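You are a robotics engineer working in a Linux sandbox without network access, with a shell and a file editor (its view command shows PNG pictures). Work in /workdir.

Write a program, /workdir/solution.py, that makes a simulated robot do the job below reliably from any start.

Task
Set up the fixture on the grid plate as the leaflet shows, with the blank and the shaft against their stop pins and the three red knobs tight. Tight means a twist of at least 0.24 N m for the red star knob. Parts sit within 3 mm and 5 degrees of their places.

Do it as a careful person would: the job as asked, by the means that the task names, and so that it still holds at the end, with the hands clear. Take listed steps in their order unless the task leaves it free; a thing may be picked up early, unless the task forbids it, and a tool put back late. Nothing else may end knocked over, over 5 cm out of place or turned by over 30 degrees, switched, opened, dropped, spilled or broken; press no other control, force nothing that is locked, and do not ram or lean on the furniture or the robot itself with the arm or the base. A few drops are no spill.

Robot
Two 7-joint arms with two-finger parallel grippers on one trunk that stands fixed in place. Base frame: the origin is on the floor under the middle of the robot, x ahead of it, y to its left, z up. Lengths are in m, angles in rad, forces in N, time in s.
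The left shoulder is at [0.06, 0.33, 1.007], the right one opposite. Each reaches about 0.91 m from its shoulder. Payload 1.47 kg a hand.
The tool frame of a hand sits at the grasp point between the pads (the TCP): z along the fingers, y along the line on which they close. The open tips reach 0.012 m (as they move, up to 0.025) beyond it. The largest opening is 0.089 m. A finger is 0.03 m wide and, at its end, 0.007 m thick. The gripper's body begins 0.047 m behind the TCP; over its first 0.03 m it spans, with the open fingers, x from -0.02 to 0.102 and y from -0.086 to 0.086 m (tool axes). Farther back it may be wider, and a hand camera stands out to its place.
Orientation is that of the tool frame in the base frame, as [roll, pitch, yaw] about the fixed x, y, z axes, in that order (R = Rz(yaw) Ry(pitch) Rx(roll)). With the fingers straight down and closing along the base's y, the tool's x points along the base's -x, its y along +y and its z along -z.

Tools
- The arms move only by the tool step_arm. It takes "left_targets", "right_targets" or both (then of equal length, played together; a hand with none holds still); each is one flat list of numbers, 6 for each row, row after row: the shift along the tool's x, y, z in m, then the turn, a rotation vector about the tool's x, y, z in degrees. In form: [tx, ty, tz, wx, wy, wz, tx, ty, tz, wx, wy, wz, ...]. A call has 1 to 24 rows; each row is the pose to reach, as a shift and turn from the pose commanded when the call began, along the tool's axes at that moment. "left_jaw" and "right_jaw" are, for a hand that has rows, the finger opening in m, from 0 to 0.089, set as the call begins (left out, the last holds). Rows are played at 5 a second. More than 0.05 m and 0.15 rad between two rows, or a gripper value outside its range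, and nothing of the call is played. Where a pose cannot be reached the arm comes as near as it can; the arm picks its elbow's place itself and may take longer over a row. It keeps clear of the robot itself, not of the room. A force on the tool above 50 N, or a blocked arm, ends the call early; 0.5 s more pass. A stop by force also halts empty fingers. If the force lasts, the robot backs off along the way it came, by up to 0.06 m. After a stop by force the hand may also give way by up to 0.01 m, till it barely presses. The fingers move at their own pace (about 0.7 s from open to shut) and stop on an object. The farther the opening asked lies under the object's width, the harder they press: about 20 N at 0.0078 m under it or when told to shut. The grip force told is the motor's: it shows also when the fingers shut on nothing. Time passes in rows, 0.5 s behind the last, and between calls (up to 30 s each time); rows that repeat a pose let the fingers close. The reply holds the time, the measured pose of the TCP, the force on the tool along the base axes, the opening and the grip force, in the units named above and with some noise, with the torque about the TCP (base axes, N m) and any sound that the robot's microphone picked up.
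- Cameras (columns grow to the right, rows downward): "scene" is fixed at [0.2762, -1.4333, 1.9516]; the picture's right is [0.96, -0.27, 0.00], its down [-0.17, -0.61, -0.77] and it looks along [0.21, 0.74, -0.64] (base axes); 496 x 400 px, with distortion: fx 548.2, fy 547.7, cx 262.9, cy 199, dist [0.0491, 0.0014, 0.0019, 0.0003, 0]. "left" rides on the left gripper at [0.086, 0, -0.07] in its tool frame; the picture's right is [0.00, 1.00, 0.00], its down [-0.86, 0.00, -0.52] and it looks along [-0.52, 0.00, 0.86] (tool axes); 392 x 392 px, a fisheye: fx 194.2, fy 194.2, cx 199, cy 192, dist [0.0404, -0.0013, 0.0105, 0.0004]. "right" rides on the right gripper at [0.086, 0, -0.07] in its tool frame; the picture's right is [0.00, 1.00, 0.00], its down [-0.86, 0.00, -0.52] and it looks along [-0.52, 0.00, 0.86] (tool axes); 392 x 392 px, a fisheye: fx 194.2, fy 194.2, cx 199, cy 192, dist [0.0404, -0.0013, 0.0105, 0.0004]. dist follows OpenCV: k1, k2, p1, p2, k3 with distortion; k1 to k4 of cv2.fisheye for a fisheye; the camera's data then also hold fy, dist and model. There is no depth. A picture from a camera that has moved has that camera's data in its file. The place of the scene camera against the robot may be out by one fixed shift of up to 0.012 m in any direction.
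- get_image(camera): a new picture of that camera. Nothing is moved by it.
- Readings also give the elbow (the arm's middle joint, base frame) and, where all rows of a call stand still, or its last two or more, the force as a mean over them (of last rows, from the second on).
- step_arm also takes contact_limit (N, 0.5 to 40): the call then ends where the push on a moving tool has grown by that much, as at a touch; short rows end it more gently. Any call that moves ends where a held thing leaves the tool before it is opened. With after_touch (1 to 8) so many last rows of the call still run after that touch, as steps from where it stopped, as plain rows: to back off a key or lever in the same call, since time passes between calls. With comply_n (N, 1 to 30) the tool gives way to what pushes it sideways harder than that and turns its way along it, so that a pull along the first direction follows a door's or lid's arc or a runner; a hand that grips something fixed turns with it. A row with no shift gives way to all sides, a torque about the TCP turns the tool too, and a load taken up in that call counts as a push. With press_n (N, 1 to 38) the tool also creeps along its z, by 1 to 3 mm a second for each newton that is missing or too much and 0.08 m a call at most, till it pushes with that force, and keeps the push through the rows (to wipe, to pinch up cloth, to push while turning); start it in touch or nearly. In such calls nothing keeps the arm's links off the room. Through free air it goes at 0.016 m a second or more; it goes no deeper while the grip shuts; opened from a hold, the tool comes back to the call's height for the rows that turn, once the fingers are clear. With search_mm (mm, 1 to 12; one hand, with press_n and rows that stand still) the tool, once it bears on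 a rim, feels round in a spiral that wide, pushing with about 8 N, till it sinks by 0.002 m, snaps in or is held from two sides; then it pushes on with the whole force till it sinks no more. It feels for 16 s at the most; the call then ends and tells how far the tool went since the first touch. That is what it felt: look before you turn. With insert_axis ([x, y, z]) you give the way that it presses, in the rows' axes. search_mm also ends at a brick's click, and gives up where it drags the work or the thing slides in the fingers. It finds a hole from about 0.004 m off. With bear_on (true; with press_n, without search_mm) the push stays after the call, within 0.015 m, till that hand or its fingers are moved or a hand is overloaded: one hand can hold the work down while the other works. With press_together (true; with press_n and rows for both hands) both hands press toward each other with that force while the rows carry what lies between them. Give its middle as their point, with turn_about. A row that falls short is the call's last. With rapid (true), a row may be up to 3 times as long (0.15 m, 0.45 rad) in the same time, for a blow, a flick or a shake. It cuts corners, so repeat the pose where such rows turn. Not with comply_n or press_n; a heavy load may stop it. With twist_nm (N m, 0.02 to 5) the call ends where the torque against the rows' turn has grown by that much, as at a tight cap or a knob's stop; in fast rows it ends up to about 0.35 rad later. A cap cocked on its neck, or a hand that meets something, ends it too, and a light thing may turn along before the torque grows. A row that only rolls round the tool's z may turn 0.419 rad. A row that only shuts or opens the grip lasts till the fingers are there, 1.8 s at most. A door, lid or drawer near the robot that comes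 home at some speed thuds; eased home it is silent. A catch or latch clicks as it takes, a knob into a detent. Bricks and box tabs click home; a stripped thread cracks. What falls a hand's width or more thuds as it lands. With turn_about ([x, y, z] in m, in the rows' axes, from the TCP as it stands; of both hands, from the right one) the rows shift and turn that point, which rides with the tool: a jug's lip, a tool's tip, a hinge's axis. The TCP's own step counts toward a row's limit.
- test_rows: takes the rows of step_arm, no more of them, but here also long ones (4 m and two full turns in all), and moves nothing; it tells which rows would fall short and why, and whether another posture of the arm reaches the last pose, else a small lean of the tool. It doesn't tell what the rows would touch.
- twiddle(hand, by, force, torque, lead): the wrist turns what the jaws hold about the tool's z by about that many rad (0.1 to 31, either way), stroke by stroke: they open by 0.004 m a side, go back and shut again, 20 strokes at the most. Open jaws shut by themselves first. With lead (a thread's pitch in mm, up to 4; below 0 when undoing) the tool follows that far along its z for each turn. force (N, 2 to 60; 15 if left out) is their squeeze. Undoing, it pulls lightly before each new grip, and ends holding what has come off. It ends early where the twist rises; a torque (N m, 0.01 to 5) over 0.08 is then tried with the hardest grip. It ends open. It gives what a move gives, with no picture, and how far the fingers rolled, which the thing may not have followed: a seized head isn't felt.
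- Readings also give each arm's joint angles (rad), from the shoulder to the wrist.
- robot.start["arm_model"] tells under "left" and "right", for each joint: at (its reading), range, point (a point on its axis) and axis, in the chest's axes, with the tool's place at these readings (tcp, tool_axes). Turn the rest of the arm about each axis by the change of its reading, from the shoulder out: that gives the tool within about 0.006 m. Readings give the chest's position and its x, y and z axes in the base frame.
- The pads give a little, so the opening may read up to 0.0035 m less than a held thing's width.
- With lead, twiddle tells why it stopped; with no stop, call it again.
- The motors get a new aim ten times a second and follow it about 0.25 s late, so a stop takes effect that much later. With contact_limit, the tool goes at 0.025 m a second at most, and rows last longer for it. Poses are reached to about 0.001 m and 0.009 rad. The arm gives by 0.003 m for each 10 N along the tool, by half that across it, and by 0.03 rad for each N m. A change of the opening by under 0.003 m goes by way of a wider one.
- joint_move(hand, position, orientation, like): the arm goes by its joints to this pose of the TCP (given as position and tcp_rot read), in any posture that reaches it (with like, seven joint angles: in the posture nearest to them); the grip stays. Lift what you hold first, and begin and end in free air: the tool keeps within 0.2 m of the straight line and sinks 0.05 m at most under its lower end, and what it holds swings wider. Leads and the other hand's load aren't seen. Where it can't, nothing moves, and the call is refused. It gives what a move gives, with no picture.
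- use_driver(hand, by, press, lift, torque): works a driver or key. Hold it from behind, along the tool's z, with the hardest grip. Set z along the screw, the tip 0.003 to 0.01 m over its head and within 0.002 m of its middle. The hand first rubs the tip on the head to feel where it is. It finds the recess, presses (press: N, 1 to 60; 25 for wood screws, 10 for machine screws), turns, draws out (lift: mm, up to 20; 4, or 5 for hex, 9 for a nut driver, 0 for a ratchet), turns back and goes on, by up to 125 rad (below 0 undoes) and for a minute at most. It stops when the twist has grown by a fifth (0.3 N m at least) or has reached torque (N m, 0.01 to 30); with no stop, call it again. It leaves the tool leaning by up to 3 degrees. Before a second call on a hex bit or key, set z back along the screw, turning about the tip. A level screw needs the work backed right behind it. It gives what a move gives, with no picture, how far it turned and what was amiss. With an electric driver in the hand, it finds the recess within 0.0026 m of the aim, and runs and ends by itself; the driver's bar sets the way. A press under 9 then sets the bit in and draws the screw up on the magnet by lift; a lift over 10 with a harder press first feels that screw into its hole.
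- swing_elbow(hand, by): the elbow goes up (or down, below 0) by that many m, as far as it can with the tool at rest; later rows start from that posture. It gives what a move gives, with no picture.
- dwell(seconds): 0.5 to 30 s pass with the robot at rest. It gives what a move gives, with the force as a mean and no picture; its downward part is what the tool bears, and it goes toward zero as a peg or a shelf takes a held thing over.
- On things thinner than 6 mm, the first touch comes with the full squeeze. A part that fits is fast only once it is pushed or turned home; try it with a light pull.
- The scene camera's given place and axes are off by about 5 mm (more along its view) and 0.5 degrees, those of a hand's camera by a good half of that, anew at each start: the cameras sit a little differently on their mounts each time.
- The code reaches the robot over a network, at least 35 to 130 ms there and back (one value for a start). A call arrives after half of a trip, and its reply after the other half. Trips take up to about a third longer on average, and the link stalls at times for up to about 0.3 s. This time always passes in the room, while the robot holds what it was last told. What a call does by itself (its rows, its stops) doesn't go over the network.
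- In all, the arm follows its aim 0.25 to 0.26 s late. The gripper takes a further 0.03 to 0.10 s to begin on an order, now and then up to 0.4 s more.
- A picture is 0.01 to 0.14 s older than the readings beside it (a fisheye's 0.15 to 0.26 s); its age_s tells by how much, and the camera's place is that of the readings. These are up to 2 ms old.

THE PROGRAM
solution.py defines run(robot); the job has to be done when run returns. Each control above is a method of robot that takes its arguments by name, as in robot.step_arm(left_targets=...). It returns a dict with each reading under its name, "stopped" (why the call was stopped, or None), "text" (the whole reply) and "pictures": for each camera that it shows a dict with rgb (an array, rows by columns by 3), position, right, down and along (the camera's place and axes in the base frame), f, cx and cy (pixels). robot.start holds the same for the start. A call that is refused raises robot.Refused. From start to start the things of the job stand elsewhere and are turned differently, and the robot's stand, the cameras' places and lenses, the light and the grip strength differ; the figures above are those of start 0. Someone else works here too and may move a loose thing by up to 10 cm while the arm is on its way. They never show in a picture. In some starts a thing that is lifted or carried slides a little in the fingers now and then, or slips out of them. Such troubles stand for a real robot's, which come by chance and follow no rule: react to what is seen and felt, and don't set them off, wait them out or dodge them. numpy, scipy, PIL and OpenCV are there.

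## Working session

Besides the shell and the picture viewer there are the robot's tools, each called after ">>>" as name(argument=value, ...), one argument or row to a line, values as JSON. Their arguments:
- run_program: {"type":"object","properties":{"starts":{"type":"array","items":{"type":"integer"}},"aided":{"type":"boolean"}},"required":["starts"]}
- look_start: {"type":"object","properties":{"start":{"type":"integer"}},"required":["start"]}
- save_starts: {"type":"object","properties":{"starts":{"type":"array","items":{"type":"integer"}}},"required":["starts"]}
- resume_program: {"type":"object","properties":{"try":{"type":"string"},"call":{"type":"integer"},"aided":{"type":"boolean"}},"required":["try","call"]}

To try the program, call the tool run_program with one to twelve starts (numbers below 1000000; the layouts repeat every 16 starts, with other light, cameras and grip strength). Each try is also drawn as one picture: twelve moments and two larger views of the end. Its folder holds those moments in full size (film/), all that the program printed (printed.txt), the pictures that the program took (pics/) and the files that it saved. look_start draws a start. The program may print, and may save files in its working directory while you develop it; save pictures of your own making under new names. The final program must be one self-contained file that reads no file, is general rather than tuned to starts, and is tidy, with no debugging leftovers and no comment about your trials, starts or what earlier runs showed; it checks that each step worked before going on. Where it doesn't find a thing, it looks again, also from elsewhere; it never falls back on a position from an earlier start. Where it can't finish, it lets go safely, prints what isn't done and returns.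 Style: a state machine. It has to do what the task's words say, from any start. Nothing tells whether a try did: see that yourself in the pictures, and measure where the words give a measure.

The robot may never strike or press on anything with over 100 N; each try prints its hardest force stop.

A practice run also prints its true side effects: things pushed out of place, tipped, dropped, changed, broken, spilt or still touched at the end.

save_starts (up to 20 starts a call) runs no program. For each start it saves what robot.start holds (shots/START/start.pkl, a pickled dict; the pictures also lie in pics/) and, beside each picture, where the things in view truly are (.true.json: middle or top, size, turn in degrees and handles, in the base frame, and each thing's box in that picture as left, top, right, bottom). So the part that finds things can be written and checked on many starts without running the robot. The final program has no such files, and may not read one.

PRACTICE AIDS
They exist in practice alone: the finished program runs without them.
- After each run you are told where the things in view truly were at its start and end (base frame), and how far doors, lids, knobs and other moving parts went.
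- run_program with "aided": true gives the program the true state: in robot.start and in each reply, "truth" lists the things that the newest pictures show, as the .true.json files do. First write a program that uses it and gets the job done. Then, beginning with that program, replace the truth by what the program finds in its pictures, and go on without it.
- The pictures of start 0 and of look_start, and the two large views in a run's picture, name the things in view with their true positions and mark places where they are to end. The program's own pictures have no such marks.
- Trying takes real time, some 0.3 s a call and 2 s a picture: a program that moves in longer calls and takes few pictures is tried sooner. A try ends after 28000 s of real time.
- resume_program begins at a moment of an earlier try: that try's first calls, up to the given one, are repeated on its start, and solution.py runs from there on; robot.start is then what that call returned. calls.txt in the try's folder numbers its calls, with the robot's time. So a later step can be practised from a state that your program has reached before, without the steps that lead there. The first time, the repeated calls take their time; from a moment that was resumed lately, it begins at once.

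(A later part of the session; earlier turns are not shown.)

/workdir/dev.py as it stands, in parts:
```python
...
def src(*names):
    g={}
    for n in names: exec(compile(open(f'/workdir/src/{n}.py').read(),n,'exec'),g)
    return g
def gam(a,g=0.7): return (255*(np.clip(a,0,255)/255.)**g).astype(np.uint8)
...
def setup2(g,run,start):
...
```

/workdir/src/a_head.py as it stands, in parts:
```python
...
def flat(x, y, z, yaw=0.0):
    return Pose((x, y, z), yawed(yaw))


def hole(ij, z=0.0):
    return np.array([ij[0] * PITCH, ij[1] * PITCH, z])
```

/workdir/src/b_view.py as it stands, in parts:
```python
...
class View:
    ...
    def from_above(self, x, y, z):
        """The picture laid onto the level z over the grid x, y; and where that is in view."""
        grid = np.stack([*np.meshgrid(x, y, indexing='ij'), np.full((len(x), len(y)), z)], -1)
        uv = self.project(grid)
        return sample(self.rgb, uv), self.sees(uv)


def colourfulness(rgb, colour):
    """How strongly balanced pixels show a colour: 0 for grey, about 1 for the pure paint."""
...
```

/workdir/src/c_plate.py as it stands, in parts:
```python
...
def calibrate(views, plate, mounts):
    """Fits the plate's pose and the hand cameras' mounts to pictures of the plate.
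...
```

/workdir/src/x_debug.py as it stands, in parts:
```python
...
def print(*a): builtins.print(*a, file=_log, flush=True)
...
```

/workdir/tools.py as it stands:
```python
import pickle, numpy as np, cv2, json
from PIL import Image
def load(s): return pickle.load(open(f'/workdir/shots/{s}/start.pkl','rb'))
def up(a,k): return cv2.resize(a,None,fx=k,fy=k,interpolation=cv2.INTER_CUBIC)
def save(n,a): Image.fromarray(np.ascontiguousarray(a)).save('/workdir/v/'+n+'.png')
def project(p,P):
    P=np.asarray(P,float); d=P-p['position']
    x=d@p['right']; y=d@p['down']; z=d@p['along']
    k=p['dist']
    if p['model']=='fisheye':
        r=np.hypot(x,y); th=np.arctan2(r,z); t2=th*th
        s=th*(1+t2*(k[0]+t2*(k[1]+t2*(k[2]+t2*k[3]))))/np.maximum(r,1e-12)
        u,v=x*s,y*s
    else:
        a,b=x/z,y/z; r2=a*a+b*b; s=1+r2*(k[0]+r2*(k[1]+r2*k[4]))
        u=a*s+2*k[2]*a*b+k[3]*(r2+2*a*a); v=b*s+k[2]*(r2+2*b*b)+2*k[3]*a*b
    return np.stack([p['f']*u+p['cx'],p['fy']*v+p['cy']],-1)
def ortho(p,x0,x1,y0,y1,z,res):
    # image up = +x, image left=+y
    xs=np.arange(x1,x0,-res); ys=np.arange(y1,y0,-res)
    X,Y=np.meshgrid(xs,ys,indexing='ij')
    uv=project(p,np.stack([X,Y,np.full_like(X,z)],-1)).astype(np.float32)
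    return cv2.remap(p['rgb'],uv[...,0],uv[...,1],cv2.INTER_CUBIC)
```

```bash
cd /workdir; ./lg 015; grep -i -o "sound.*\|crack.*\|click.*" runs/015_start0/log.txt | head
```

```text
arc to -19.8 z 0.8636 twist 0.014 F [-1.7  1.6  1.8] 0.035 None
arc to -19.8 z 0.8624 twist 0.003 F [4.5 1.  0.2] 0.0348 None
arc to -19.4 z 0.8619 twist -0.013 F [ 0.9  0.1 -0.1] 0.0348 None
arc to -19.6 z 0.862 twist 0.011 F [ 0.6 -0.5  0.3] 0.0347 None
arc to -19.6 z 0.8614 twist -0.012 F [3.4 0.6 0.2] 0.0346 None
arc to -19.4 z 0.861 twist -0.017 F [-0.8 -0.1 -0.6] 0.0347 None
arc to -19.8 z 0.8602 twist 0.005 F [ 0.4  0.6 -0.6] 0.0349 None
arc to -19.6 z 0.8599 twist -0.03 F [-0.5  1.7 -1. ] 0.035 None
arc to -19.9 z 0.8602 twist -0.012 F [ 5.   1.7 -0.6] 0.0348 None
arc to -19.6 z 0.8608 twist 0.009 F [0.5 0.  2. ] 0.0346 None
arc to -19.7 z 0.8595 twist 0.042 F [-3.2 -0.7 -0.4] 0.0347 None
arc to -19.8 z 0.8598 twist 0.0 F [1.8 1.  1.6] 0.035 None
arc to -19.7 z 0.8591 twist -0.029 F [-0.9  0.2  0.6] 0.0347 None
arc to -19.7 z 0.859 twist 0.054 F [2.9 3.1 1.9] 0.0347 None
arc to -19.6 z 0.8583 twist -0.042 F [-2.6 -0.2  0.3] 0.0346 None
arc to -19.6 z 0.8578 twist 0.004 F [-0.1  1.1 -0.5] 0.0348 None
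arc to -19.6 z 0.8583 twist 0.005 F [1.1 0.4 2.3] 0.0349 None
arc to -20.1 z 0.8571 twist -0.068 F [-0.1  1.4 -1.6] 0.0348 None
arc to -19.6 z 0.857 twist 0.049 F [ 0.6 -0.1 -0.1] 0.0345 None
arc to -19.8 z 0.8568 twist -0.041 F [ 0.  -1.4  0.8] 0.035 None
arc to -20.0 z 0.857 twist -0.108 F [0.7 0.9 2.4] 0.035 None
arc to -20.3 z 0.8567 twist 0.042 F [-3.8 -0.5 -0.5] 0.035 None
arc to -19.9 z 0.8558 twist 0.032 F [3.8 1.8 0.2] 0.0348 None
arc to -19.5 z 0.8561 twist -0.031 F [ 3.4  0.5 -0.1] 0.0352 None
arc to -19.2 z 0.8545 twist 0.089 F [3.6 0.3 1.1] 0.0347 None
arc to 42.2 z 0.8555 twist -0.183 F [ 0.6  1.1 -0.5] 0.0348 stopped in row 5 (right hand): the torque grew by the amount asked; the commanded pose is now the measured one
dwell [ 0.0019 -0.0206 -0.1204] [-1.2  1.1  0. ]
arc to 46.6 z 0.8552 twist 0.1 F [-1.5  0.6  0.2] 0.0351 None
arc to 43.1 z 0.8553 twist 0.199 F [ 0.5 -1.5 -0.7] 0.0346 None
arc to 39.5 z 0.8553 twist 0.148 F [ 3.2  0.8 -0.1] 0.0346 None
arc to 35.7 z 0.8548 twist 0.194 F [5.6 4.7 0.4] 0.0346 None
arc to 31.8 z 0.8547 twist 0.135 F [ 4.2  3.2 -0.9] 0.0355 None
arc to 27.7 z 0.8549 twist 0.197 F [-0.4  2.1 -0.1] 0.0355 None
dwell [-0.0535  0.0824  0.1702] [6.  4.5 0.5]
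arc to 46.5 z 0.8544 twist 0.076 F [-1.1 -0.2 -0.3] 0.036 None
arc to 43.0 z 0.8544 twist -0.001 F [ 2.7  0.4 -4.1] 0.0356 None
arc to 39.1 z 0.8547 twist -0.014 F [ 3.7 -0.1 -5.4] 0.0352 None
arc to 35.2 z 0.8549 twist 0.121 F [-0.8 -2.5 -3.4] 0.0348 None
arc to 31.9 z 0.8551 twist 0.174 F [ 0.  -2.5 -3.9] 0.0348 None
arc to 28.0 z 0.8553 twist 0.169 F [-2.1 -2.9 -3.1] 0.035 None
dwell [-0.0821 -0.0031  0.1633] [ 2.7 -1.2 -6.4]
arc to 46.1 z 0.8564 twist 0.147 F [1.6 0.1 0.7] 0.0357 None
arc to 42.5 z 0.8562 twist 0.132 F [ 2.  -0.7  3.8] 0.0357 None
arc to 38.5 z 0.8556 twist 0.035 F [-0.8 -1.6  5. ] 0.0357 None
arc to 34.5 z 0.8552 twist 0.119 F [ 0.1 -1.5  3.5] 0.0351 None
arc to 31.4 z 0.8549 twist 0.203 F [-2.  -1.4  5.2] 0.0347 None
arc to 27.5 z 0.8546 twist 0.244 F [-0.7  0.7  3.5] 0.0352 None
dwell [ 0.0483 -0.1005  0.1333] [-1.8 -1.3  5.9]
arc to 46.3 z 0.8533 twist 0.034 F [ 9.7  3.9 -5.7] 0.036 None
arc to 42.3 z 0.8534 twist 0.019 F [ 9.3  4.4 -7.4] 0.036 None
arc to 39.0 z 0.8535 twist 0.144 F [-0.4 -2.7 -8.9] 0.0355 None
arc to 35.0 z 0.8545 twist 0.01 F [ -0.6  -3.7 -11.3] 0.0354 None
arc to 30.9 z 0.8555 twist -0.042 F [ -1.4  -3.9 -10.1] 0.035 None
arc to 27.5 z 0.8561 twist 0.202 F [-4.  -5.7 -8.6] 0.035 None
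```

```bash
cd /workdir && cat > t12.py <<'E'
from dev import *
g=src('a_head','b_view','c_plate','d_parts','e_arm'); globals().update(g)
np.set_printoptions(precision=2,suppress=True)
P0,nom,view0=setup2(g,'013_start0',0)
V={'right':[view0(i) for i in range(1,5)],'left':[view0(i) for i in range(5,9)]}
plate,m,e=calibrate(V,flat(.72,-.08,.762),nom)
P,_,view=setup2(g,sys.argv[1],0)
ims=[]
for i in range(len(P)):
    v=view(i,m); c=plate(hole((2,3),0.080))
    rgb,seen=v.from_above(c[0]+np.arange(0.03,-0.03,-0.0002),c[1]+np.arange(0.03,-0.03,-0.0002),c[2])
    red=colourfulness(rgb,'red')
    pol=cv2.warpPolar(red,(150,360),(150,150),150,cv2.INTER_LINEAR)
    r=(pol[:,50:]>0.5).sum(1)+50; a=np.radians(np.arange(360))
    sp=[np.sum((r-r.mean())*np.exp(1j*k*a))/180 for k in range(5,10)]
    print(i,'r',r.mean()*.2,np.abs(sp)*.2,'angle',-np.degrees(np.angle(sp[2]))/7)
    ims.append(gam(rgb*100))
save('a',np.hstack(ims[:6]))
E
python3 t12.py 015_start0
```

```text
0 r 18.99888888888889 [0.68 0.35 0.39 0.84 0.08] angle 8.930494862180785
1 r 19.039444444444445 [0.76 0.2  0.55 0.63 0.49] angle -1.6102948268681843
2 r 19.05777777777778 [0.78 0.09 0.48 0.5  0.3 ] angle -3.6192293591722473
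3 r 19.029444444444447 [0.73 0.15 0.42 0.72 0.2 ] angle -5.269922678051786
4 r 19.00111111111111 [0.72 0.06 0.34 0.66 0.19] angle -4.026622224080339
5 r 17.839444444444446 [0.05 0.06 0.69 0.04 0.02] angle -7.576031021380333
```

View /workdir/v/a.png

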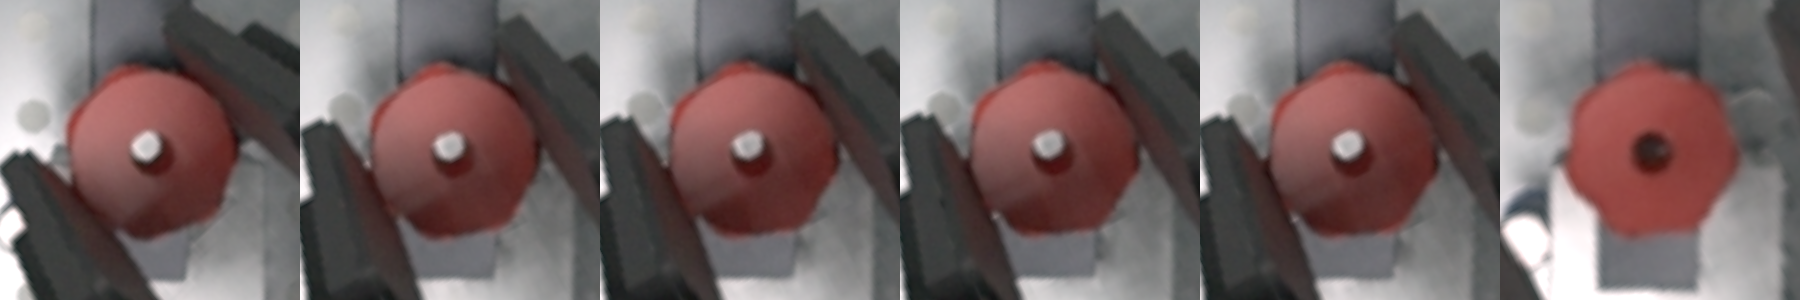

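```bash
cd /workdir && ls && wc -l src/*.py && cat build.py
```

```text
base.py
build.py
cal005.pkl
dev.py
e0.py
e1.py
e2.py
e3.py
e5.py
kin.py
lg
pics
r0.py
r1.py
runs
sheet.py
shots
solution.py
src
start0
t1.py
t10.py
t11.py
t12.py
t2.py
t3.py
t4.py
t5.py
t6.py
t7.py
t8.py
t9.py
tools.py
v
   81 src/a_head.py
  136 src/b_view.py
   73 src/c_plate.py
  229 src/d_parts.py
  140 src/e_arm.py
  157 src/f_plan.py
  264 src/g_job.py
   32 src/x_debug.py
 1112 total
import sys,glob,os
# usage: build.py [experiment.py]   (final: build.py --final)
parts=sorted(p for p in glob.glob('/workdir/src/*.py') if not os.path.basename(p).startswith('x_'))
text=''.join(open(p).read() for p in parts)
if '--final' in sys.argv: text=''.join(l for l in text.splitlines(True) if not l.rstrip().endswith('#D'))
else:
    text+=open('/workdir/src/x_debug.py').read()
    for a in sys.argv[1:]: text+='\n'+open(a).read()
open('/workdir/solution.py','w').write(text); compile(text,'solution.py','exec'); print(len(text.split('\n')),'lines')
```

```bash
cd /workdir && cat src/a_head.py src/b_view.py src/c_plate.py
```

```text
import functools
import itertools

import cv2
import numpy as np
from scipy.optimize import least_squares
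from scipy.spatial.distance import cdist
from scipy.spatial.transform import Rotation

UP = np.array([0.0, 0.0, 1.0])
FLIP = np.diag([1.0, -1.0, -1.0])

# The leaflet's plan. Holes are (row, column) from the plate's middle: rows count away from
# the robot, columns to its left.
PITCH = 0.030
PAD_HOLES = [(1, 3), (0, 2), (-1, 3)]
PIN_HOLES = [(3, -1), (2, 2), (1, 4), (-1, 4)]
POST_HOLES = [(3, 3), (0, -3), (-3, 3)]
VEE_HOLES = [(1, 0), (1, -2), (-1, 0), (-1, -2)]
STUDS = [(2, 3), (0, -2), (-2, 3)]
RINGS = {'red': PAD_HOLES, 'blue': PIN_HOLES, 'yellow': POST_HOLES}
PLUGS = [(i, j) for i in range(-3, 4) for j in range(-4, 5)
         if (i, j) not in PAD_HOLES + PIN_HOLES + POST_HOLES + VEE_HOLES + STUDS]


def unit(v):
    v = np.asarray(v, float)
    return v / np.maximum(np.linalg.norm(v, axis=-1, keepdims=True), 1e-12)


def turn(rotvec):
    return Rotation.from_rotvec(rotvec).as_matrix()


def yawed(degrees):
    return turn(np.radians(degrees) * UP)


def wrap(degrees, period=360.0):
    return (degrees + period / 2) % period - period / 2


class Pose:
    """A rigid frame: origin p and axes R (as columns)."""

    def __init__(self, p=(0, 0, 0), R=None):
        self.p = np.array(p, float)
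        self.R = np.eye(3) if R is None else np.array(R, float)

    def __mul__(self, other):
        return Pose(self.p + self.R @ other.p, self.R @ other.R)

    def __call__(self, points):
        return np.asarray(points, float) @ self.R.T + self.p

    def inv(self):
        return Pose(-self.R.T @ self.p, self.R.T)

    def shifted(self, by):
        return Pose(self.p + by, self.R)

    def turned(self, rotvec, about=None):
        R = turn(rotvec)
        about = self.p if about is None else about
        return Pose(about + R @ (self.p - about), R @ self.R)

    @property
    def yaw(self):
        return np.degrees(np.arctan2(self.R[1, 0], self.R[0, 0]))

    @property
    def tilt(self):
        return np.degrees(np.arccos(np.clip(self.R[2, 2], -1, 1)))


def flat(x, y, z, yaw=0.0):
    return Pose((x, y, z), yawed(yaw))


def hole(ij, z=0.0):
    return np.array([ij[0] * PITCH, ij[1] * PITCH, z])


# ---------------------------------------------------------------- pictures

def tip_depth(opening):
    """How far the fingertips stand beyond the TCP: they swing on links as they close."""
    sine = (0.03547 - (0.089 - opening) / 2) / 0.055
    return 0.055 * np.sqrt(1 - sine ** 2) - 0.030


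def box_corners(low, high):
    return np.array([[x, y, z] for x in (low[0], high[0]) for y in (low[1], high[1])
                     for z in (low[2], high[2])])


def sample(image, uv):
    """Bilinear samples of an image at pixel positions of any shape."""
    shape = uv.shape[:-1]
    uv = uv.reshape(-1, 2).astype(np.float32)
    count = len(uv)
    uv = np.pad(uv, ((0, -count % 512 or 512 * (count == 0)), (0, 0))).reshape(-1, 512, 2)
    out = cv2.remap(image, uv[..., 0], uv[..., 1], cv2.INTER_LINEAR, borderMode=cv2.BORDER_REPLICATE)
    return out.reshape(-1, *image.shape[2:])[:count].reshape(*shape, *image.shape[2:])


def camera_pose(picture):
    axes = np.column_stack([picture['right'], picture['down'], picture['along']])
    return Pose(picture['position'], Rotation.from_matrix(axes).as_matrix())


class View:
    """A picture with its lens and place. For a hand camera it knows what the gripper hides."""

    def __init__(self, picture, tool=None, mount=None, opening=0.089):
        self.focal = np.array([picture['f'], picture.get('fy', picture['f'])])
        self.centre = np.array([picture['cx'], picture['cy']])
        self.dist = np.array(picture['dist'], float)
        self.fisheye = picture['model'] == 'fisheye'
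        self.tool, self.opening = tool, opening
        self.camera = camera_pose(picture) if tool is None else tool * mount
        rgb = picture['rgb'].astype(np.float32)
        self.clear = self._clear_mask(rgb.shape[:2])
        self.rgb = self._balanced(rgb)
        self.soft = cv2.GaussianBlur(np.sqrt(self.rgb + 0.05), (0, 0), 0.6)

    def _clear_mask(self, shape):
        mask = np.zeros(shape, np.uint8)
        mask[2:-2, 2:-2] = 1
        if self.tool is None:
            return mask
        v, u = np.indices(shape)
        mask[np.hypot(u - self.centre[0], v - self.centre[1]) > 1.10 * self.focal[0]] = 0
        mask[int(self.centre[1] + 0.60 * self.focal[1]):] = 0
        half, tip = self.opening / 2, tip_depth(self.opening)
        for side in (-1, 1):
            for low, high in (((-0.016, half - 0.0005, tip - 0.040), (0.016, half + 0.010, tip + 0.001)),
                              ((-0.018, half, -0.060), (0.018, half + 0.024, tip - 0.036)),
                              ((-0.018, half, -0.060), (0.018, 0.090, tip - 0.050))):
                corners = box_corners(low, high) * [1, side, 1]
                hull = cv2.convexHull(np.round(self.project(self.tool(corners))).astype(np.int32))
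                cv2.fillConvexPoly(mask, hull, 0)
        return cv2.erode(mask, np.ones((3, 3), np.uint8))

    def _balanced(self, rgb):
        """The picture scaled so that its commonest colour, the grey of the bench, is (1, 1, 1)."""
        pixels = rgb[self.clear > 0][::3] + 2.0
        tint = np.log(pixels[:, [0, 2]] / pixels[:, [1]])
        counts, a, b = np.histogram2d(*tint.T, bins=60, range=[(-0.7, 0.5), (-0.5, 0.7)])
        i, j = np.unravel_index(cv2.GaussianBlur(counts, (0, 0), 1.5).argmax(), counts.shape)
        grey = np.linalg.norm(tint - [a[i] + 0.01, b[j] + 0.01], axis=1) < 0.08
        return ((rgb + 2.0) / np.median(pixels[grey], axis=0)).astype(np.float32)

    def project(self, points, camera=None):
        camera = camera or self.camera
        x, y, z = np.moveaxis((np.asarray(points) - camera.p) @ camera.R, -1, 0)
        k = self.dist
        if self.fisheye:
            r = np.maximum(np.hypot(x, y), 1e-9)
            theta = np.arctan2(r, z)
            t2 = np.minimum(theta, 1.6) ** 2
            scale = theta * (1 + t2 * (k[0] + t2 * (k[1] + t2 * (k[2] + t2 * k[3])))) / r
        else:
            z = np.maximum(z, 1e-3)
            r2 = (x * x + y * y) / (z * z)
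            scale = (1 + r2 * (k[0] + r2 * k[1])) / z
        return np.stack([x * scale, y * scale], -1) * self.focal + self.centre

    def sees(self, uv):
        pixel = np.clip(np.round(uv).astype(int), 0, np.array(self.clear.shape[::-1]) - 1)
        return self.clear[pixel[..., 1], pixel[..., 0]] > 0

    def from_above(self, x, y, z):
        """The picture laid onto the level z over the grid x, y; and where that is in view."""
        grid = np.stack([*np.meshgrid(x, y, indexing='ij'), np.full((len(x), len(y)), z)], -1)
        uv = self.project(grid)
        return sample(self.rgb, uv), self.sees(uv)


def colourfulness(rgb, colour):
    """How strongly balanced pixels show a colour: 0 for grey, about 1 for the pure paint."""
    r, g, b = np.moveaxis(np.log(rgb + 0.12), -1, 0)
    strength = {'red': (r - np.maximum(g, b)) - np.maximum(g - b - 0.1, 0),
                'blue': b - np.maximum(r, g),
                'yellow': np.minimum(r, g) - b - np.maximum(r - g - 0.15, 0),
                'wood': np.minimum(r - g, g - b + 0.05) * 2.5}[colour]
    return np.clip(strength / 0.45, 0, 1)


def circle(centre, radius, count):
    """Points and tangents of a level circle."""
    angle = (np.arange(count) + 0.5) * 2 * np.pi / count
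    radial = np.column_stack([np.cos(angle), np.sin(angle), 0 * angle])
    return np.asarray(centre) + radius * radial, np.cross(UP, radial)


def find_edges(view, points, tangents, reach):
    """For points on a model's outline: the picture's edge within `reach` pixels across it.

    Returns the edge's pixel, the direction across it, and a weight (0 where there is none).
    """
    uv = view.project(points)
    along = unit(view.project(points + 2e-4 * tangents) - uv)
    across = along[:, ::-1] * [1, -1]
    steps = np.arange(-reach - 1.0, reach + 1.01, 0.5)
    spots = uv[:, None] + steps[:, None] * across[:, None]
    profile = sum(sample(view.soft, spots + s * along[:, None]) for s in (-0.8, 0, 0.8)) / 3
    slope = np.sqrt(np.mean((profile[:, 2:] - profile[:, :-2]) ** 2, -1))
    steps = steps[1:-1]
    peak = (slope[:, 1:-1] >= slope[:, :-2]) & (slope[:, 1:-1] > slope[:, 2:])
    merit = peak * np.sqrt(slope[:, 1:-1]) * np.exp(-0.5 * (steps[1:-1] / reach) ** 2)
    best, rows = merit.argmax(1) + 1, np.arange(len(uv))
    before, here, after = (slope[rows, best + k] for k in (-1, 0, 1))
    offset = steps[best] + 0.25 * np.clip((after - before) / np.maximum(2 * here - before - after, 1e-6), -1, 1)
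    found = uv + offset[:, None] * across
    weight = np.clip((here - 0.012) / 0.03, 0, 1) * peak.any(1) * view.sees(uv) * view.sees(found)
    return found, across, weight


# ---------------------------------------------------------------- the plate and the cameras

BENCH_GUESS = 0.74
PLATE_THICKNESS = 0.022
PLATE_HALF = np.array([0.114, 0.144])
PLUG_RADIUS, RING_RADIUS = 0.0055, 0.009


def spot_plate(view):
    """The plate's rough pose from the pattern of its coloured rings, or None."""
    cell, level = 0.002, BENCH_GUESS + PLATE_THICKNESS
    x, y = np.arange(0.35, 1.1, cell), np.arange(-0.6, 0.6, cell)
    rgb, seen = view.from_above(x, y, level)
    evidence = {}
    for colour in RINGS:
        paint = colourfulness(rgb, colour) * seen
        spots = cv2.GaussianBlur(paint, (0, 0), 2.5) - 1.5 * cv2.GaussianBlur(paint, (0, 0), 8)
        evidence[colour] = np.clip(spots, 0, 0.12) / 0.12
    best = (0.0, None)
    for yaw in np.arange(-30, 30.1, 2.0):
        score = 0
        for colour, holes in RINGS.items():
            for ij in holes:
                dx, dy, _ = yawed(yaw) @ hole(ij) / cell
                score = score + cv2.warpAffine(evidence[colour], np.float32([[1, 0, -dy], [0, 1, -dx]]), (len(y), len(x)))
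        score = cv2.GaussianBlur(score, (0, 0), 1)
        i, j = np.unravel_index(score.argmax(), score.shape)
        if score[i, j] > best[0]:
            best = (score[i, j], flat(x[i], y[j], level, yaw))
    return best[1] if best[0] > 4.0 else None


def plate_marks():
    """Outlines of the plate's rings and plugs, in its own frame."""
    rings = [circle(hole(ij), RING_RADIUS, 24) for holes in RINGS.values() for ij in holes]
    plugs = [circle(hole(ij), PLUG_RADIUS, 12) for ij in PLUGS]
    return (np.vstack(part) for part in zip(*rings, *plugs))


def calibrate(views, plate, mounts):
    """Fits the plate's pose and the hand cameras' mounts to pictures of the plate.

    views maps each hand to its pictures. Returns the plate, the mounts and the misfit in pixels.
    """
    points, tangents = plate_marks()
    hands = list(views)

    def unpack(x):
        fitted = {h: mounts[h] * Pose(x[4 + 6 * k:7 + 6 * k], turn(x[7 + 6 * k:10 + 6 * k])) for k, h in enumerate(hands)}
        return plate.turned(x[3] * UP).shifted(x[:3]), fitted

    x = np.zeros(4 + 6 * len(hands))
    spread = np.r_[0.02, 0.02, 0.02, 0.1, np.tile([0.003] * 3 + [0.006] * 3, len(hands))]
    for reach in (6, 4, 2.5, 1.5, 1.5):
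        pose, fitted = unpack(x)
        matches = []
        for hand in hands:
            for view in views[hand]:
                view.camera = view.tool * fitted[hand]
                found, across, weight = find_edges(view, pose(points), tangents @ pose.R.T, reach)
                keep = weight > 0.2
                matches.append((hand, view, points[keep], found[keep], across[keep], weight[keep]))

        def misfit(x):
            pose, fitted = unpack(x)
            return np.concatenate([w * np.sum((view.project(pose(p), view.tool * fitted[h]) - uv) * n, 1)
                                   for h, view, p, uv, n, w in matches] + [x / spread])

        result = least_squares(misfit, x, loss='cauchy', f_scale=reach / 3, x_scale=spread)
        x = result.x
    return (*unpack(x), np.median(np.abs(result.fun)))
```

```bash
cd /workdir && cat src/d_parts.py src/e_arm.py
```

```text
# ---------------------------------------------------------------- the parts

PEG_LENGTH, PEG_RADIUS = 0.012, 0.005
STUD_HEIGHT, STUD_RADIUS = 0.068, 0.004
CLAMP_LEVEL = 0.048
RACK_THICKNESS = 0.020
EDGE_SPACING = 0.002


class Shape:
    """A rigid thing as edges (each between two faces) and round barrels, for finding it in pictures."""

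    def __init__(self):
        self.edges = np.zeros((0, 4, 3))
        self.barrels = []

    def _add(self, points, tangents, face_a, face_b):
        rows = np.stack(np.broadcast_arrays(points, tangents, face_a, face_b), 1)
        self.edges = np.vstack([self.edges, rows])
        return self

    def line(self, a, b, face_a, face_b):
        a, b = np.asarray(a, float), np.asarray(b, float)
        count = max(2, int(np.linalg.norm(b - a) / EDGE_SPACING))
        share = (np.arange(count)[:, None] + 0.5) / count
        return self._add(a + share * (b - a), unit(b - a), unit(face_a), unit(face_b))

    def prism(self, profile, half, axes):
        """A counter-clockwise profile in the first two of the axes, drawn out along the third."""
        axes = np.array(axes, float)
        corners = np.array(profile) @ axes[:2]
        sides = [np.array([q[1] - p[1], p[0] - q[0]]) @ axes[:2] for p, q in zip(profile, profile[1:] + profile[:1])]
        for k, corner in enumerate(corners):
            self.line(corner - half * axes[2], corner + half * axes[2], sides[k - 1], sides[k])
            for end in (axes[2], -axes[2]):
                self.line(corner + half * end, corners[(k + 1) % len(corners)] + half * end, sides[k], end)
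        return self

    def box(self, half_x, half_y, height):
        return self.prism([(-half_x, 0), (half_x, 0), (half_x, height), (-half_x, height)], half_y, np.eye(3)[[0, 2, 1]])

    def ring(self, frame, radius, z, cap=0, bore=False):
        """A circle round the frame's z: the rim of a cap (+1 top, -1 bottom), a bore, or a painted line."""
        points, tangents = circle((0, 0, z), radius, max(16, int(2 * np.pi * radius / EDGE_SPACING)))
        outward = np.cross(tangents, UP) @ frame.R.T
        face = cap * frame.R[:, 2] if cap else outward
        return self._add(frame(points), tangents @ frame.R.T, face if bore else outward, face)

    def cylinder(self, radius, low, high, frame=Pose(), top=True):
        self.barrels.append((frame, radius, low, high))
        self.ring(frame, radius, low, cap=-1)
        return self.ring(frame, radius, high, cap=1) if top else self

    def outline(self, pose, eye):
        """Points and tangents (base frame) of the edges that face the eye."""
        eye = pose.inv()(eye)
        sight = unit(eye - self.edges[:, 0])
        facing = np.maximum(np.sum(sight * self.edges[:, 2], 1), np.sum(sight * self.edges[:, 3], 1)) > 0.05
        points, tangents = [self.edges[facing, 0]], [self.edges[facing, 1]]
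        for frame, radius, low, high in self.barrels:
            x, y, _ = frame.inv()(eye)
            if np.hypot(x, y) > 1.5 * radius:
                z = np.arange(low + EDGE_SPACING / 2, high, EDGE_SPACING)
                for angle in np.arctan2(y, x) + np.array([-1, 1]) * np.arccos(radius / np.hypot(x, y)):
                    points.append(frame(np.outer(z, UP) + radius * np.array([np.cos(angle), np.sin(angle), 0])))
                    tangents.append(np.tile(frame.R[:, 2], (len(z), 1)))
        return pose(np.vstack(points)), np.vstack(tangents) @ pose.R.T


class Kind:
    """A kind of part. Its origin is in the middle of the face it stands on (the shaft's is on its axis).

    low and high bound its body; period is the turn about z after which it looks the same (0: any).
    """

    def __init__(self, name, shape, low, high, period, colour=None, band=None, pegs=()):
        self.name, self.shape, self.period, self.colour, self.band = name, shape, period, colour, band
        self.low, self.high = np.array(low), np.array(high)
        self.pegs = [np.array(p, float) for p in pegs]
        for peg in self.pegs:
            shape.cylinder(PEG_RADIUS, -PEG_LENGTH, 0, Pose(peg), top=False)


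def banded(name, radius, height, colour, band):
    shape = Shape().cylinder(radius, 0, height - 0.0015, top=False)
    shape.ring(Pose(), radius - 0.0003, height - 0.0015, cap=1)
    for z in band:
        shape.ring(Pose(), radius, z)
    return Kind(name, shape, (-radius, -radius, 0), (radius, radius, height), 0, colour, band, [(0, 0, 0)])


PAD = banded('rest pad', 0.012, 0.012, 'red', (0.003, 0.009))
PIN = banded('stop pin', 0.008, 0.028, 'blue', (0.0208, 0.025))
POST = banded('heel post', 0.009, 0.048, 'yellow', (0.036, 0.043))
VEE = Kind('vee block',
           Shape().prism([(-0.038, 0), (0.038, 0), (0.038, 0.0275), (0.016, 0.0275), (0, 0.012), (-0.016, 0.0275),
                          (-0.038, 0.0275)], 0.010, np.eye(3)[[1, 2, 0]]),
           (-0.010, -0.038, 0), (0.010, 0.038, 0.028), 180, pegs=[(0, -PITCH, 0), (0, PITCH, 0)])
BLANK = Kind('blank', Shape().box(0.050, 0.028, 0.036), (-0.050, -0.028, 0), (0.050, 0.028, 0.036), 180)
SHAFT = Kind('shaft', Shape().cylinder(0.015, -0.070, 0.070, Pose(R=turn([0, np.pi / 2, 0]))),
             (-0.070, -0.015, -0.015), (0.070, 0.015, 0.015), 180)
STRAP = Kind('strap clamp',
             Shape().prism([(-0.040, 0), (0.036, 0), (0.036, 0.005), (0.016, 0.012), (-0.040, 0.012)], 0.012,
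                           np.eye(3)[[0, 2, 1]]).ring(Pose(), 0.004, 0.012, cap=1, bore=True)
             .ring(Pose(), 0.004, 0, cap=-1, bore=True),
             (-0.040, -0.012, 0), (0.036, 0.012, 0.012), 360)
KNOB = Kind('star knob',
            Shape().cylinder(0.0172, 0.008, 0.021).ring(Pose(), 0.004, 0.022, cap=1, bore=True)
            .ring(Pose(), 0.004, 0, cap=-1, bore=True),
            (-0.018, -0.018, 0), (0.018, 0.018, 0.022), 0, 'red')
RACK = Kind('rack', Shape().box(0.082, 0.1237, RACK_THICKNESS), (-0.082, -0.124, 0), (0.082, 0.124, RACK_THICKNESS), 180, 'wood')
CRADLE = Kind('cradle', Shape().box(0.080, 0.025, 0.012), (-0.080, -0.025, 0), (0.080, 0.025, 0.012), 180, 'wood')
STUD = Kind('stud', Shape().cylinder(STUD_RADIUS, 0, STUD_HEIGHT), (-STUD_RADIUS, -STUD_RADIUS, 0),
            (STUD_RADIUS, STUD_RADIUS, STUD_HEIGHT), 0)
PLATE = Kind('plate', Shape().box(*PLATE_HALF, PLATE_THICKNESS), (*-PLATE_HALF, 0), (*PLATE_HALF, PLATE_THICKNESS), 180)
PLATE_CLAMP = Kind('plate clamp', Shape(), (-0.014, -0.014, 0), (0.014, 0.014, 0.030), 180)
BENCH = Kind('bench', Shape(), (-1, -1, -0.02), (1, 1, 0), 180)
RACK_SLOTS = ([(PAD, (-0.0582, y)) for y in (0.102, 0.051, 0.0)] + [(PIN, (-0.0582, y)) for y in (-0.051, -0.102)]
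              + [(PIN, (0.0, y)) for y in (0.102, 0.051)] + [(POST, (0.0, y)) for y in (0.0, -0.051, -0.102)]
              + [(VEE, (0.0595, y)) for y in (0.060, -0.060)])

SLIDE = np.eye(6)[[0, 1]]
SLIDE_AND_TURN = np.eye(6)[[0, 1, 5]]


def distinct(view, points, tangents):
    """Which outline points a picture can tell apart: of edges that run together in it, the nearest."""
    uv = view.project(points)
    along = unit(view.project(points + 2e-4 * tangents) - uv)
    depth = np.linalg.norm(points - view.camera.p, axis=1)
    together = (cdist(uv, uv) < 2.8) & (np.abs(along @ along.T) > 0.8)
    return ~np.any(together & (depth[:, None] - depth > 0.0025), 1)


def fit(kind, pose, views, freedoms=SLIDE_AND_TURN, reaches=(4, 2.5, 1.5, 1.5), floor=None, hidden=None):
    """Moves the pose along the freedoms (rows: shift, turn) till its outline lies on the pictures' edges.

    Edges under the level `floor`, or that `hidden` says cannot be seen, are left out.
    Returns the pose and the share of its outline that the pictures bear out.
    """
    support = 0.0
    for reach in reaches:
        slopes, offsets, weights, shown = [], [], [], 0
        for view in views:
            points, tangents = kind.shape.outline(pose, view.camera.p)
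            keep = view.sees(view.project(points))
            if floor is not None:
                keep &= points[:, 2] > floor + 0.001
            if hidden is not None:
                keep &= ~hidden(points, view.camera.p)
            points, tangents = points[keep], tangents[keep]
            if not len(points):
                continue
            keep = distinct(view, points, tangents)
            points, tangents = points[keep], tangents[keep]
            found, across, weight = find_edges(view, points, tangents, reach)
            uv = view.project(points)
            moved = [points + 1e-4 * (f[:3] + np.cross(f[3:], points - pose.p)) for f in freedoms]
            slopes.append(np.column_stack([np.sum((view.project(m) - uv) * across, 1) / 1e-4 for m in moved]))
            offsets.append(np.sum((found - uv) * across, 1))
            weights.append(weight)
            shown += len(points)
        if shown < 12:
            return pose, 0.0
        slopes, offsets, weights = np.vstack(slopes), np.concatenate(offsets), np.concatenate(weights)
        stiffness = np.diag([0.3 / 0.003 ** 2 if np.any(f[:3]) else 0.3 / 0.1 ** 2 for f in freedoms])
        step = np.zeros(len(freedoms))
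        for _ in range(6):
            w = weights / (1 + ((offsets - slopes @ step) / (reach / 3)) ** 2)
            step = np.linalg.solve((slopes.T * w) @ slopes + stiffness, (slopes.T * w) @ offsets)
        twist = step @ freedoms
        pose = pose.turned(twist[3:]).shifted(twist[:3])
        support = np.sum(weights * (np.abs(offsets - slopes @ step) < 1.0)) / shown
    return pose, support


class EdgeMap:
    """The edges of some pictures laid onto one level, with their direction as a doubled angle."""

    CELL = 0.0015

    def __init__(self, views, level, low, high):
        self.x, self.y = (np.arange(a, b, self.CELL) for a, b in zip(low, high))
        total, count = 0, 0
        for view in views:
            rgb, seen = view.from_above(self.x, self.y, level)
            soft = cv2.GaussianBlur(np.sqrt(rgb + 0.05), (0, 0), 0.7)
            dx, dy = (cv2.Sobel(soft, cv2.CV_32F, *order) / 8 for order in ((0, 1), (1, 0)))
            xx, xy, yy = (np.mean(a * b, -1) for a, b in ((dx, dx), (dx, dy), (dy, dy)))
            seen = cv2.erode(seen.astype(np.uint8), np.ones((5, 5), np.uint8))
            total = total + np.dstack([xx - yy, 2 * xy]) * (seen / (xx + yy + 0.012 ** 2))[..., None]
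            count = count + seen
        self.field = (total / np.maximum(count, 1)[..., None]).astype(np.float32)

    def match(self, points, tangents):
        """For each place of the map, how well an outline (relative to that place) lies on edges."""
        size = int(np.abs(points[:, :2]).max() / self.CELL) + 2
        kernel = np.zeros((2 * size + 1, 2 * size + 1, 2), np.float32)
        i, j = (np.round(points[:, :2] / self.CELL).astype(int) + size).T
        tx, ty = unit(tangents[:, :2]).T
        np.add.at(kernel, (i, j), np.column_stack([ty * ty - tx * tx, -2 * tx * ty]) / len(points))
        return sum(cv2.filter2D(self.field[..., c], -1, kernel[..., c], borderType=cv2.BORDER_CONSTANT) for c in (0, 1))


def hunt(kind, rest, views, low, high, count=6, period=None):
    """The likeliest poses of a kind within a rectangle, lying as the pose `rest` does but for x, y and yaw."""
    period = kind.period if period is None else period
    points, tangents = kind.shape.outline(rest, rest.p + 5 * UP)
    keep = (np.abs(tangents[:, 2]) < 0.8) & (points[:, 2] > np.median(points[:, 2]) - 0.009)
    points, tangents = points[keep], tangents[keep]
    margin = np.abs(points - rest.p)[:, :2].max()
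    edges = EdgeMap(views, np.median(points[:, 2]), np.array(low[:2]) - margin, np.array(high[:2]) + margin)
    yaws = np.arange(0, period, np.clip(np.degrees(0.0035 / margin), 2, 10)) if period else [0.0]
    best, best_yaw = np.full(edges.field.shape[:2], -1.0), np.zeros(edges.field.shape[:2])
    for yaw in yaws:
        R = yawed(yaw)
        score = edges.match((points - rest.p) @ R.T, tangents @ R.T)
        best_yaw[score > best] = yaw
        best = np.maximum(best, score)
    x, y = np.meshgrid(edges.x, edges.y, indexing='ij')
    best[(x < low[0]) | (x > high[0]) | (y < low[1]) | (y > high[1])] = -1
    poses = []
    for _ in range(count):
        at = np.unravel_index(best.argmax(), best.shape)
        poses.append((Pose((x[at], y[at], rest.p[2]), yawed(best_yaw[at]) @ rest.R), best[at]))
        best[np.hypot(x - x[at], y - y[at]) < 0.012] = -1
    return poses


# ---------------------------------------------------------------- the arms

class Trouble(Exception):
    """A step did not go as meant."""


def lean(yaw, tilt, roll=0.0):
    """Tool axes with the fingers tilted from straight down toward the heading yaw (degrees).

    The hand camera is then on the far, raised side.
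    """
    return Rotation.from_euler('ZYX', [yaw, -tilt, roll], degrees=True).as_matrix() @ FLIP


def lean_of(R):
    yaw, pitch, roll = Rotation.from_matrix(R @ FLIP).as_euler('ZYX', degrees=True)
    return np.array([yaw, -pitch, roll])


def angle_between(a, b):
    return np.degrees(Rotation.from_matrix(a.R @ b.R.T).magnitude())


def floats(values):
    return [float(v) for v in values]


class Arm:
    """One arm with its gripper and camera."""

    def __init__(self, robot, name):
        self.robot, self.name = robot, name
        self.side = 1 if name == 'left' else -1
        self.reading = robot.start
        self.shoulder = np.array(robot.start['chest position']) + robot.start['arm_model'][name]['point'][0]
        self.home = Pose(self.shoulder + [0.44, 0.17 * self.side, -0.01], lean(0, 20))
        self.given_mount = self.mount = None

    def read(self, what):
        return self.reading[f'{self.name}_{what}']

    @property
    def pose(self):
        return Pose(self.read('position'), Rotation.from_euler('xyz', self.read('tcp_rot')).as_matrix())

    @property
    def opening(self):
        return self.read('opening')

    @property
    def force(self):
        return np.array(self.read('wrist_force'))

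    @property
    def torque(self):
        return np.array(self.read('ft_torque'))

    def play(self, poses, jaw=None, **options):
        """One step_arm call through the poses. Returns why it was stopped, or None."""
        rows = [self.pose.inv() * pose for pose in poses]
        options[f'{self.name}_targets'] = floats(np.concatenate(
            [np.r_[row.p, Rotation.from_matrix(row.R).as_rotvec(degrees=True)] for row in rows]))
        if jaw is not None:
            options[f'{self.name}_jaw'] = float(np.clip(jaw, 0, 0.089))
        self.reading = self.robot.step_arm(**options)
        return self.reading['stopped']

    def path(self, goals, step):
        """Rows along straight lines through the goals, easing in and out of each."""
        poses, start = [], self.pose
        for goal in goals:
            a, b = lean_of(start.R), lean_of(goal.R)
            size = max(np.linalg.norm(goal.p - start.p) / step, np.abs(b - a).sum() / 8, 1e-6)
            shares = np.ones(int(np.ceil(size)) + (size > 1.5))
            if size > 1.5:
                shares[[0, -1]] = 0.5
            poses += [Pose(start.p + t * (goal.p - start.p), lean(*(a + t * (b - a))))
                      for t in np.cumsum(shares) / shares.sum()]
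            start = goal
        return poses

    def follow(self, goals, step=0.04, jaw=None, rest=2, **options):
        """Moves through the goals. Returns why it was stopped, or None."""
        poses = self.path(goals, step)
        poses += poses[-1:] * rest
        while len(poses) > 24:
            stopped = self.play(poses[:21] + poses[20:21], jaw, **options)
            if stopped or not self.is_at(poses[20], 0.008):
                return stopped or 'fell short'
            poses = poses[21:]
        return self.play(poses, jaw, **options)

    def is_at(self, goal, tolerance):
        return np.linalg.norm(self.pose.p - goal.p) < tolerance and angle_between(self.pose, goal) < 3

    def go(self, *goals, **options):
        """Moves through free air."""
        stopped = self.follow(goals, **options)
        if not stopped and not self.is_at(goals[-1], 0.003):
            stopped = self.follow(goals[-1:], **options)
        if stopped or not self.is_at(goals[-1], 0.004):
            raise Trouble(f'the {self.name} arm did not get through: {stopped or "out of reach"}')

    def trim(self, goal):
        """Takes out the last fraction of a millimetre, by the tool's own readings."""
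        for _ in range(3):
            error = np.linalg.norm(self.pose.p - goal.p)
            askew = angle_between(self.pose, goal) > 0.6
            if error < 0.0003 and not askew:
                break
            self.go(goal if askew else Pose(goal.p, self.pose.R))

    def feel(self, shift, limit, step=0.004):
        """Moves by the shift, or till the push has grown by the limit. True if it met something."""
        return bool(self.follow([self.pose.shifted(shift)], step, contact_limit=limit))

    def search(self, force, width):
        """Presses straight down and feels round for a hole."""
        return self.play([self.pose] * 3, press_n=force, search_mm=width, insert_axis=floats(self.pose.R.T @ -UP))

    def grip(self, opening):
        self.play([self.pose] * 2, jaw=opening)

    def unfold(self, goal):
        """Goes by the joints into the elbow-up posture with the wrist in the middle of its range."""
        self.reading = self.robot.joint_move(hand=self.name, position=floats(goal.p),
                                             orientation=floats(Rotation.from_matrix(goal.R).as_euler('xyz')),
                                             like=[0.0, 0.2, 0.0, 1.7, 0.0, 1.0, 0.0])

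    def wait(self, seconds=0.5):
        self.reading = self.robot.dwell(seconds=seconds)

    def look(self):
        """A picture from the hand's camera; the arm should have come to rest."""
        picture = self.robot.get_image(camera=self.name)['pictures'][self.name]
        if self.mount is None:
            self.given_mount = self.mount = self.pose.inv() * camera_pose(picture)
        return View(picture, camera_pose(picture) * self.given_mount.inv(), self.mount, self.opening)
```

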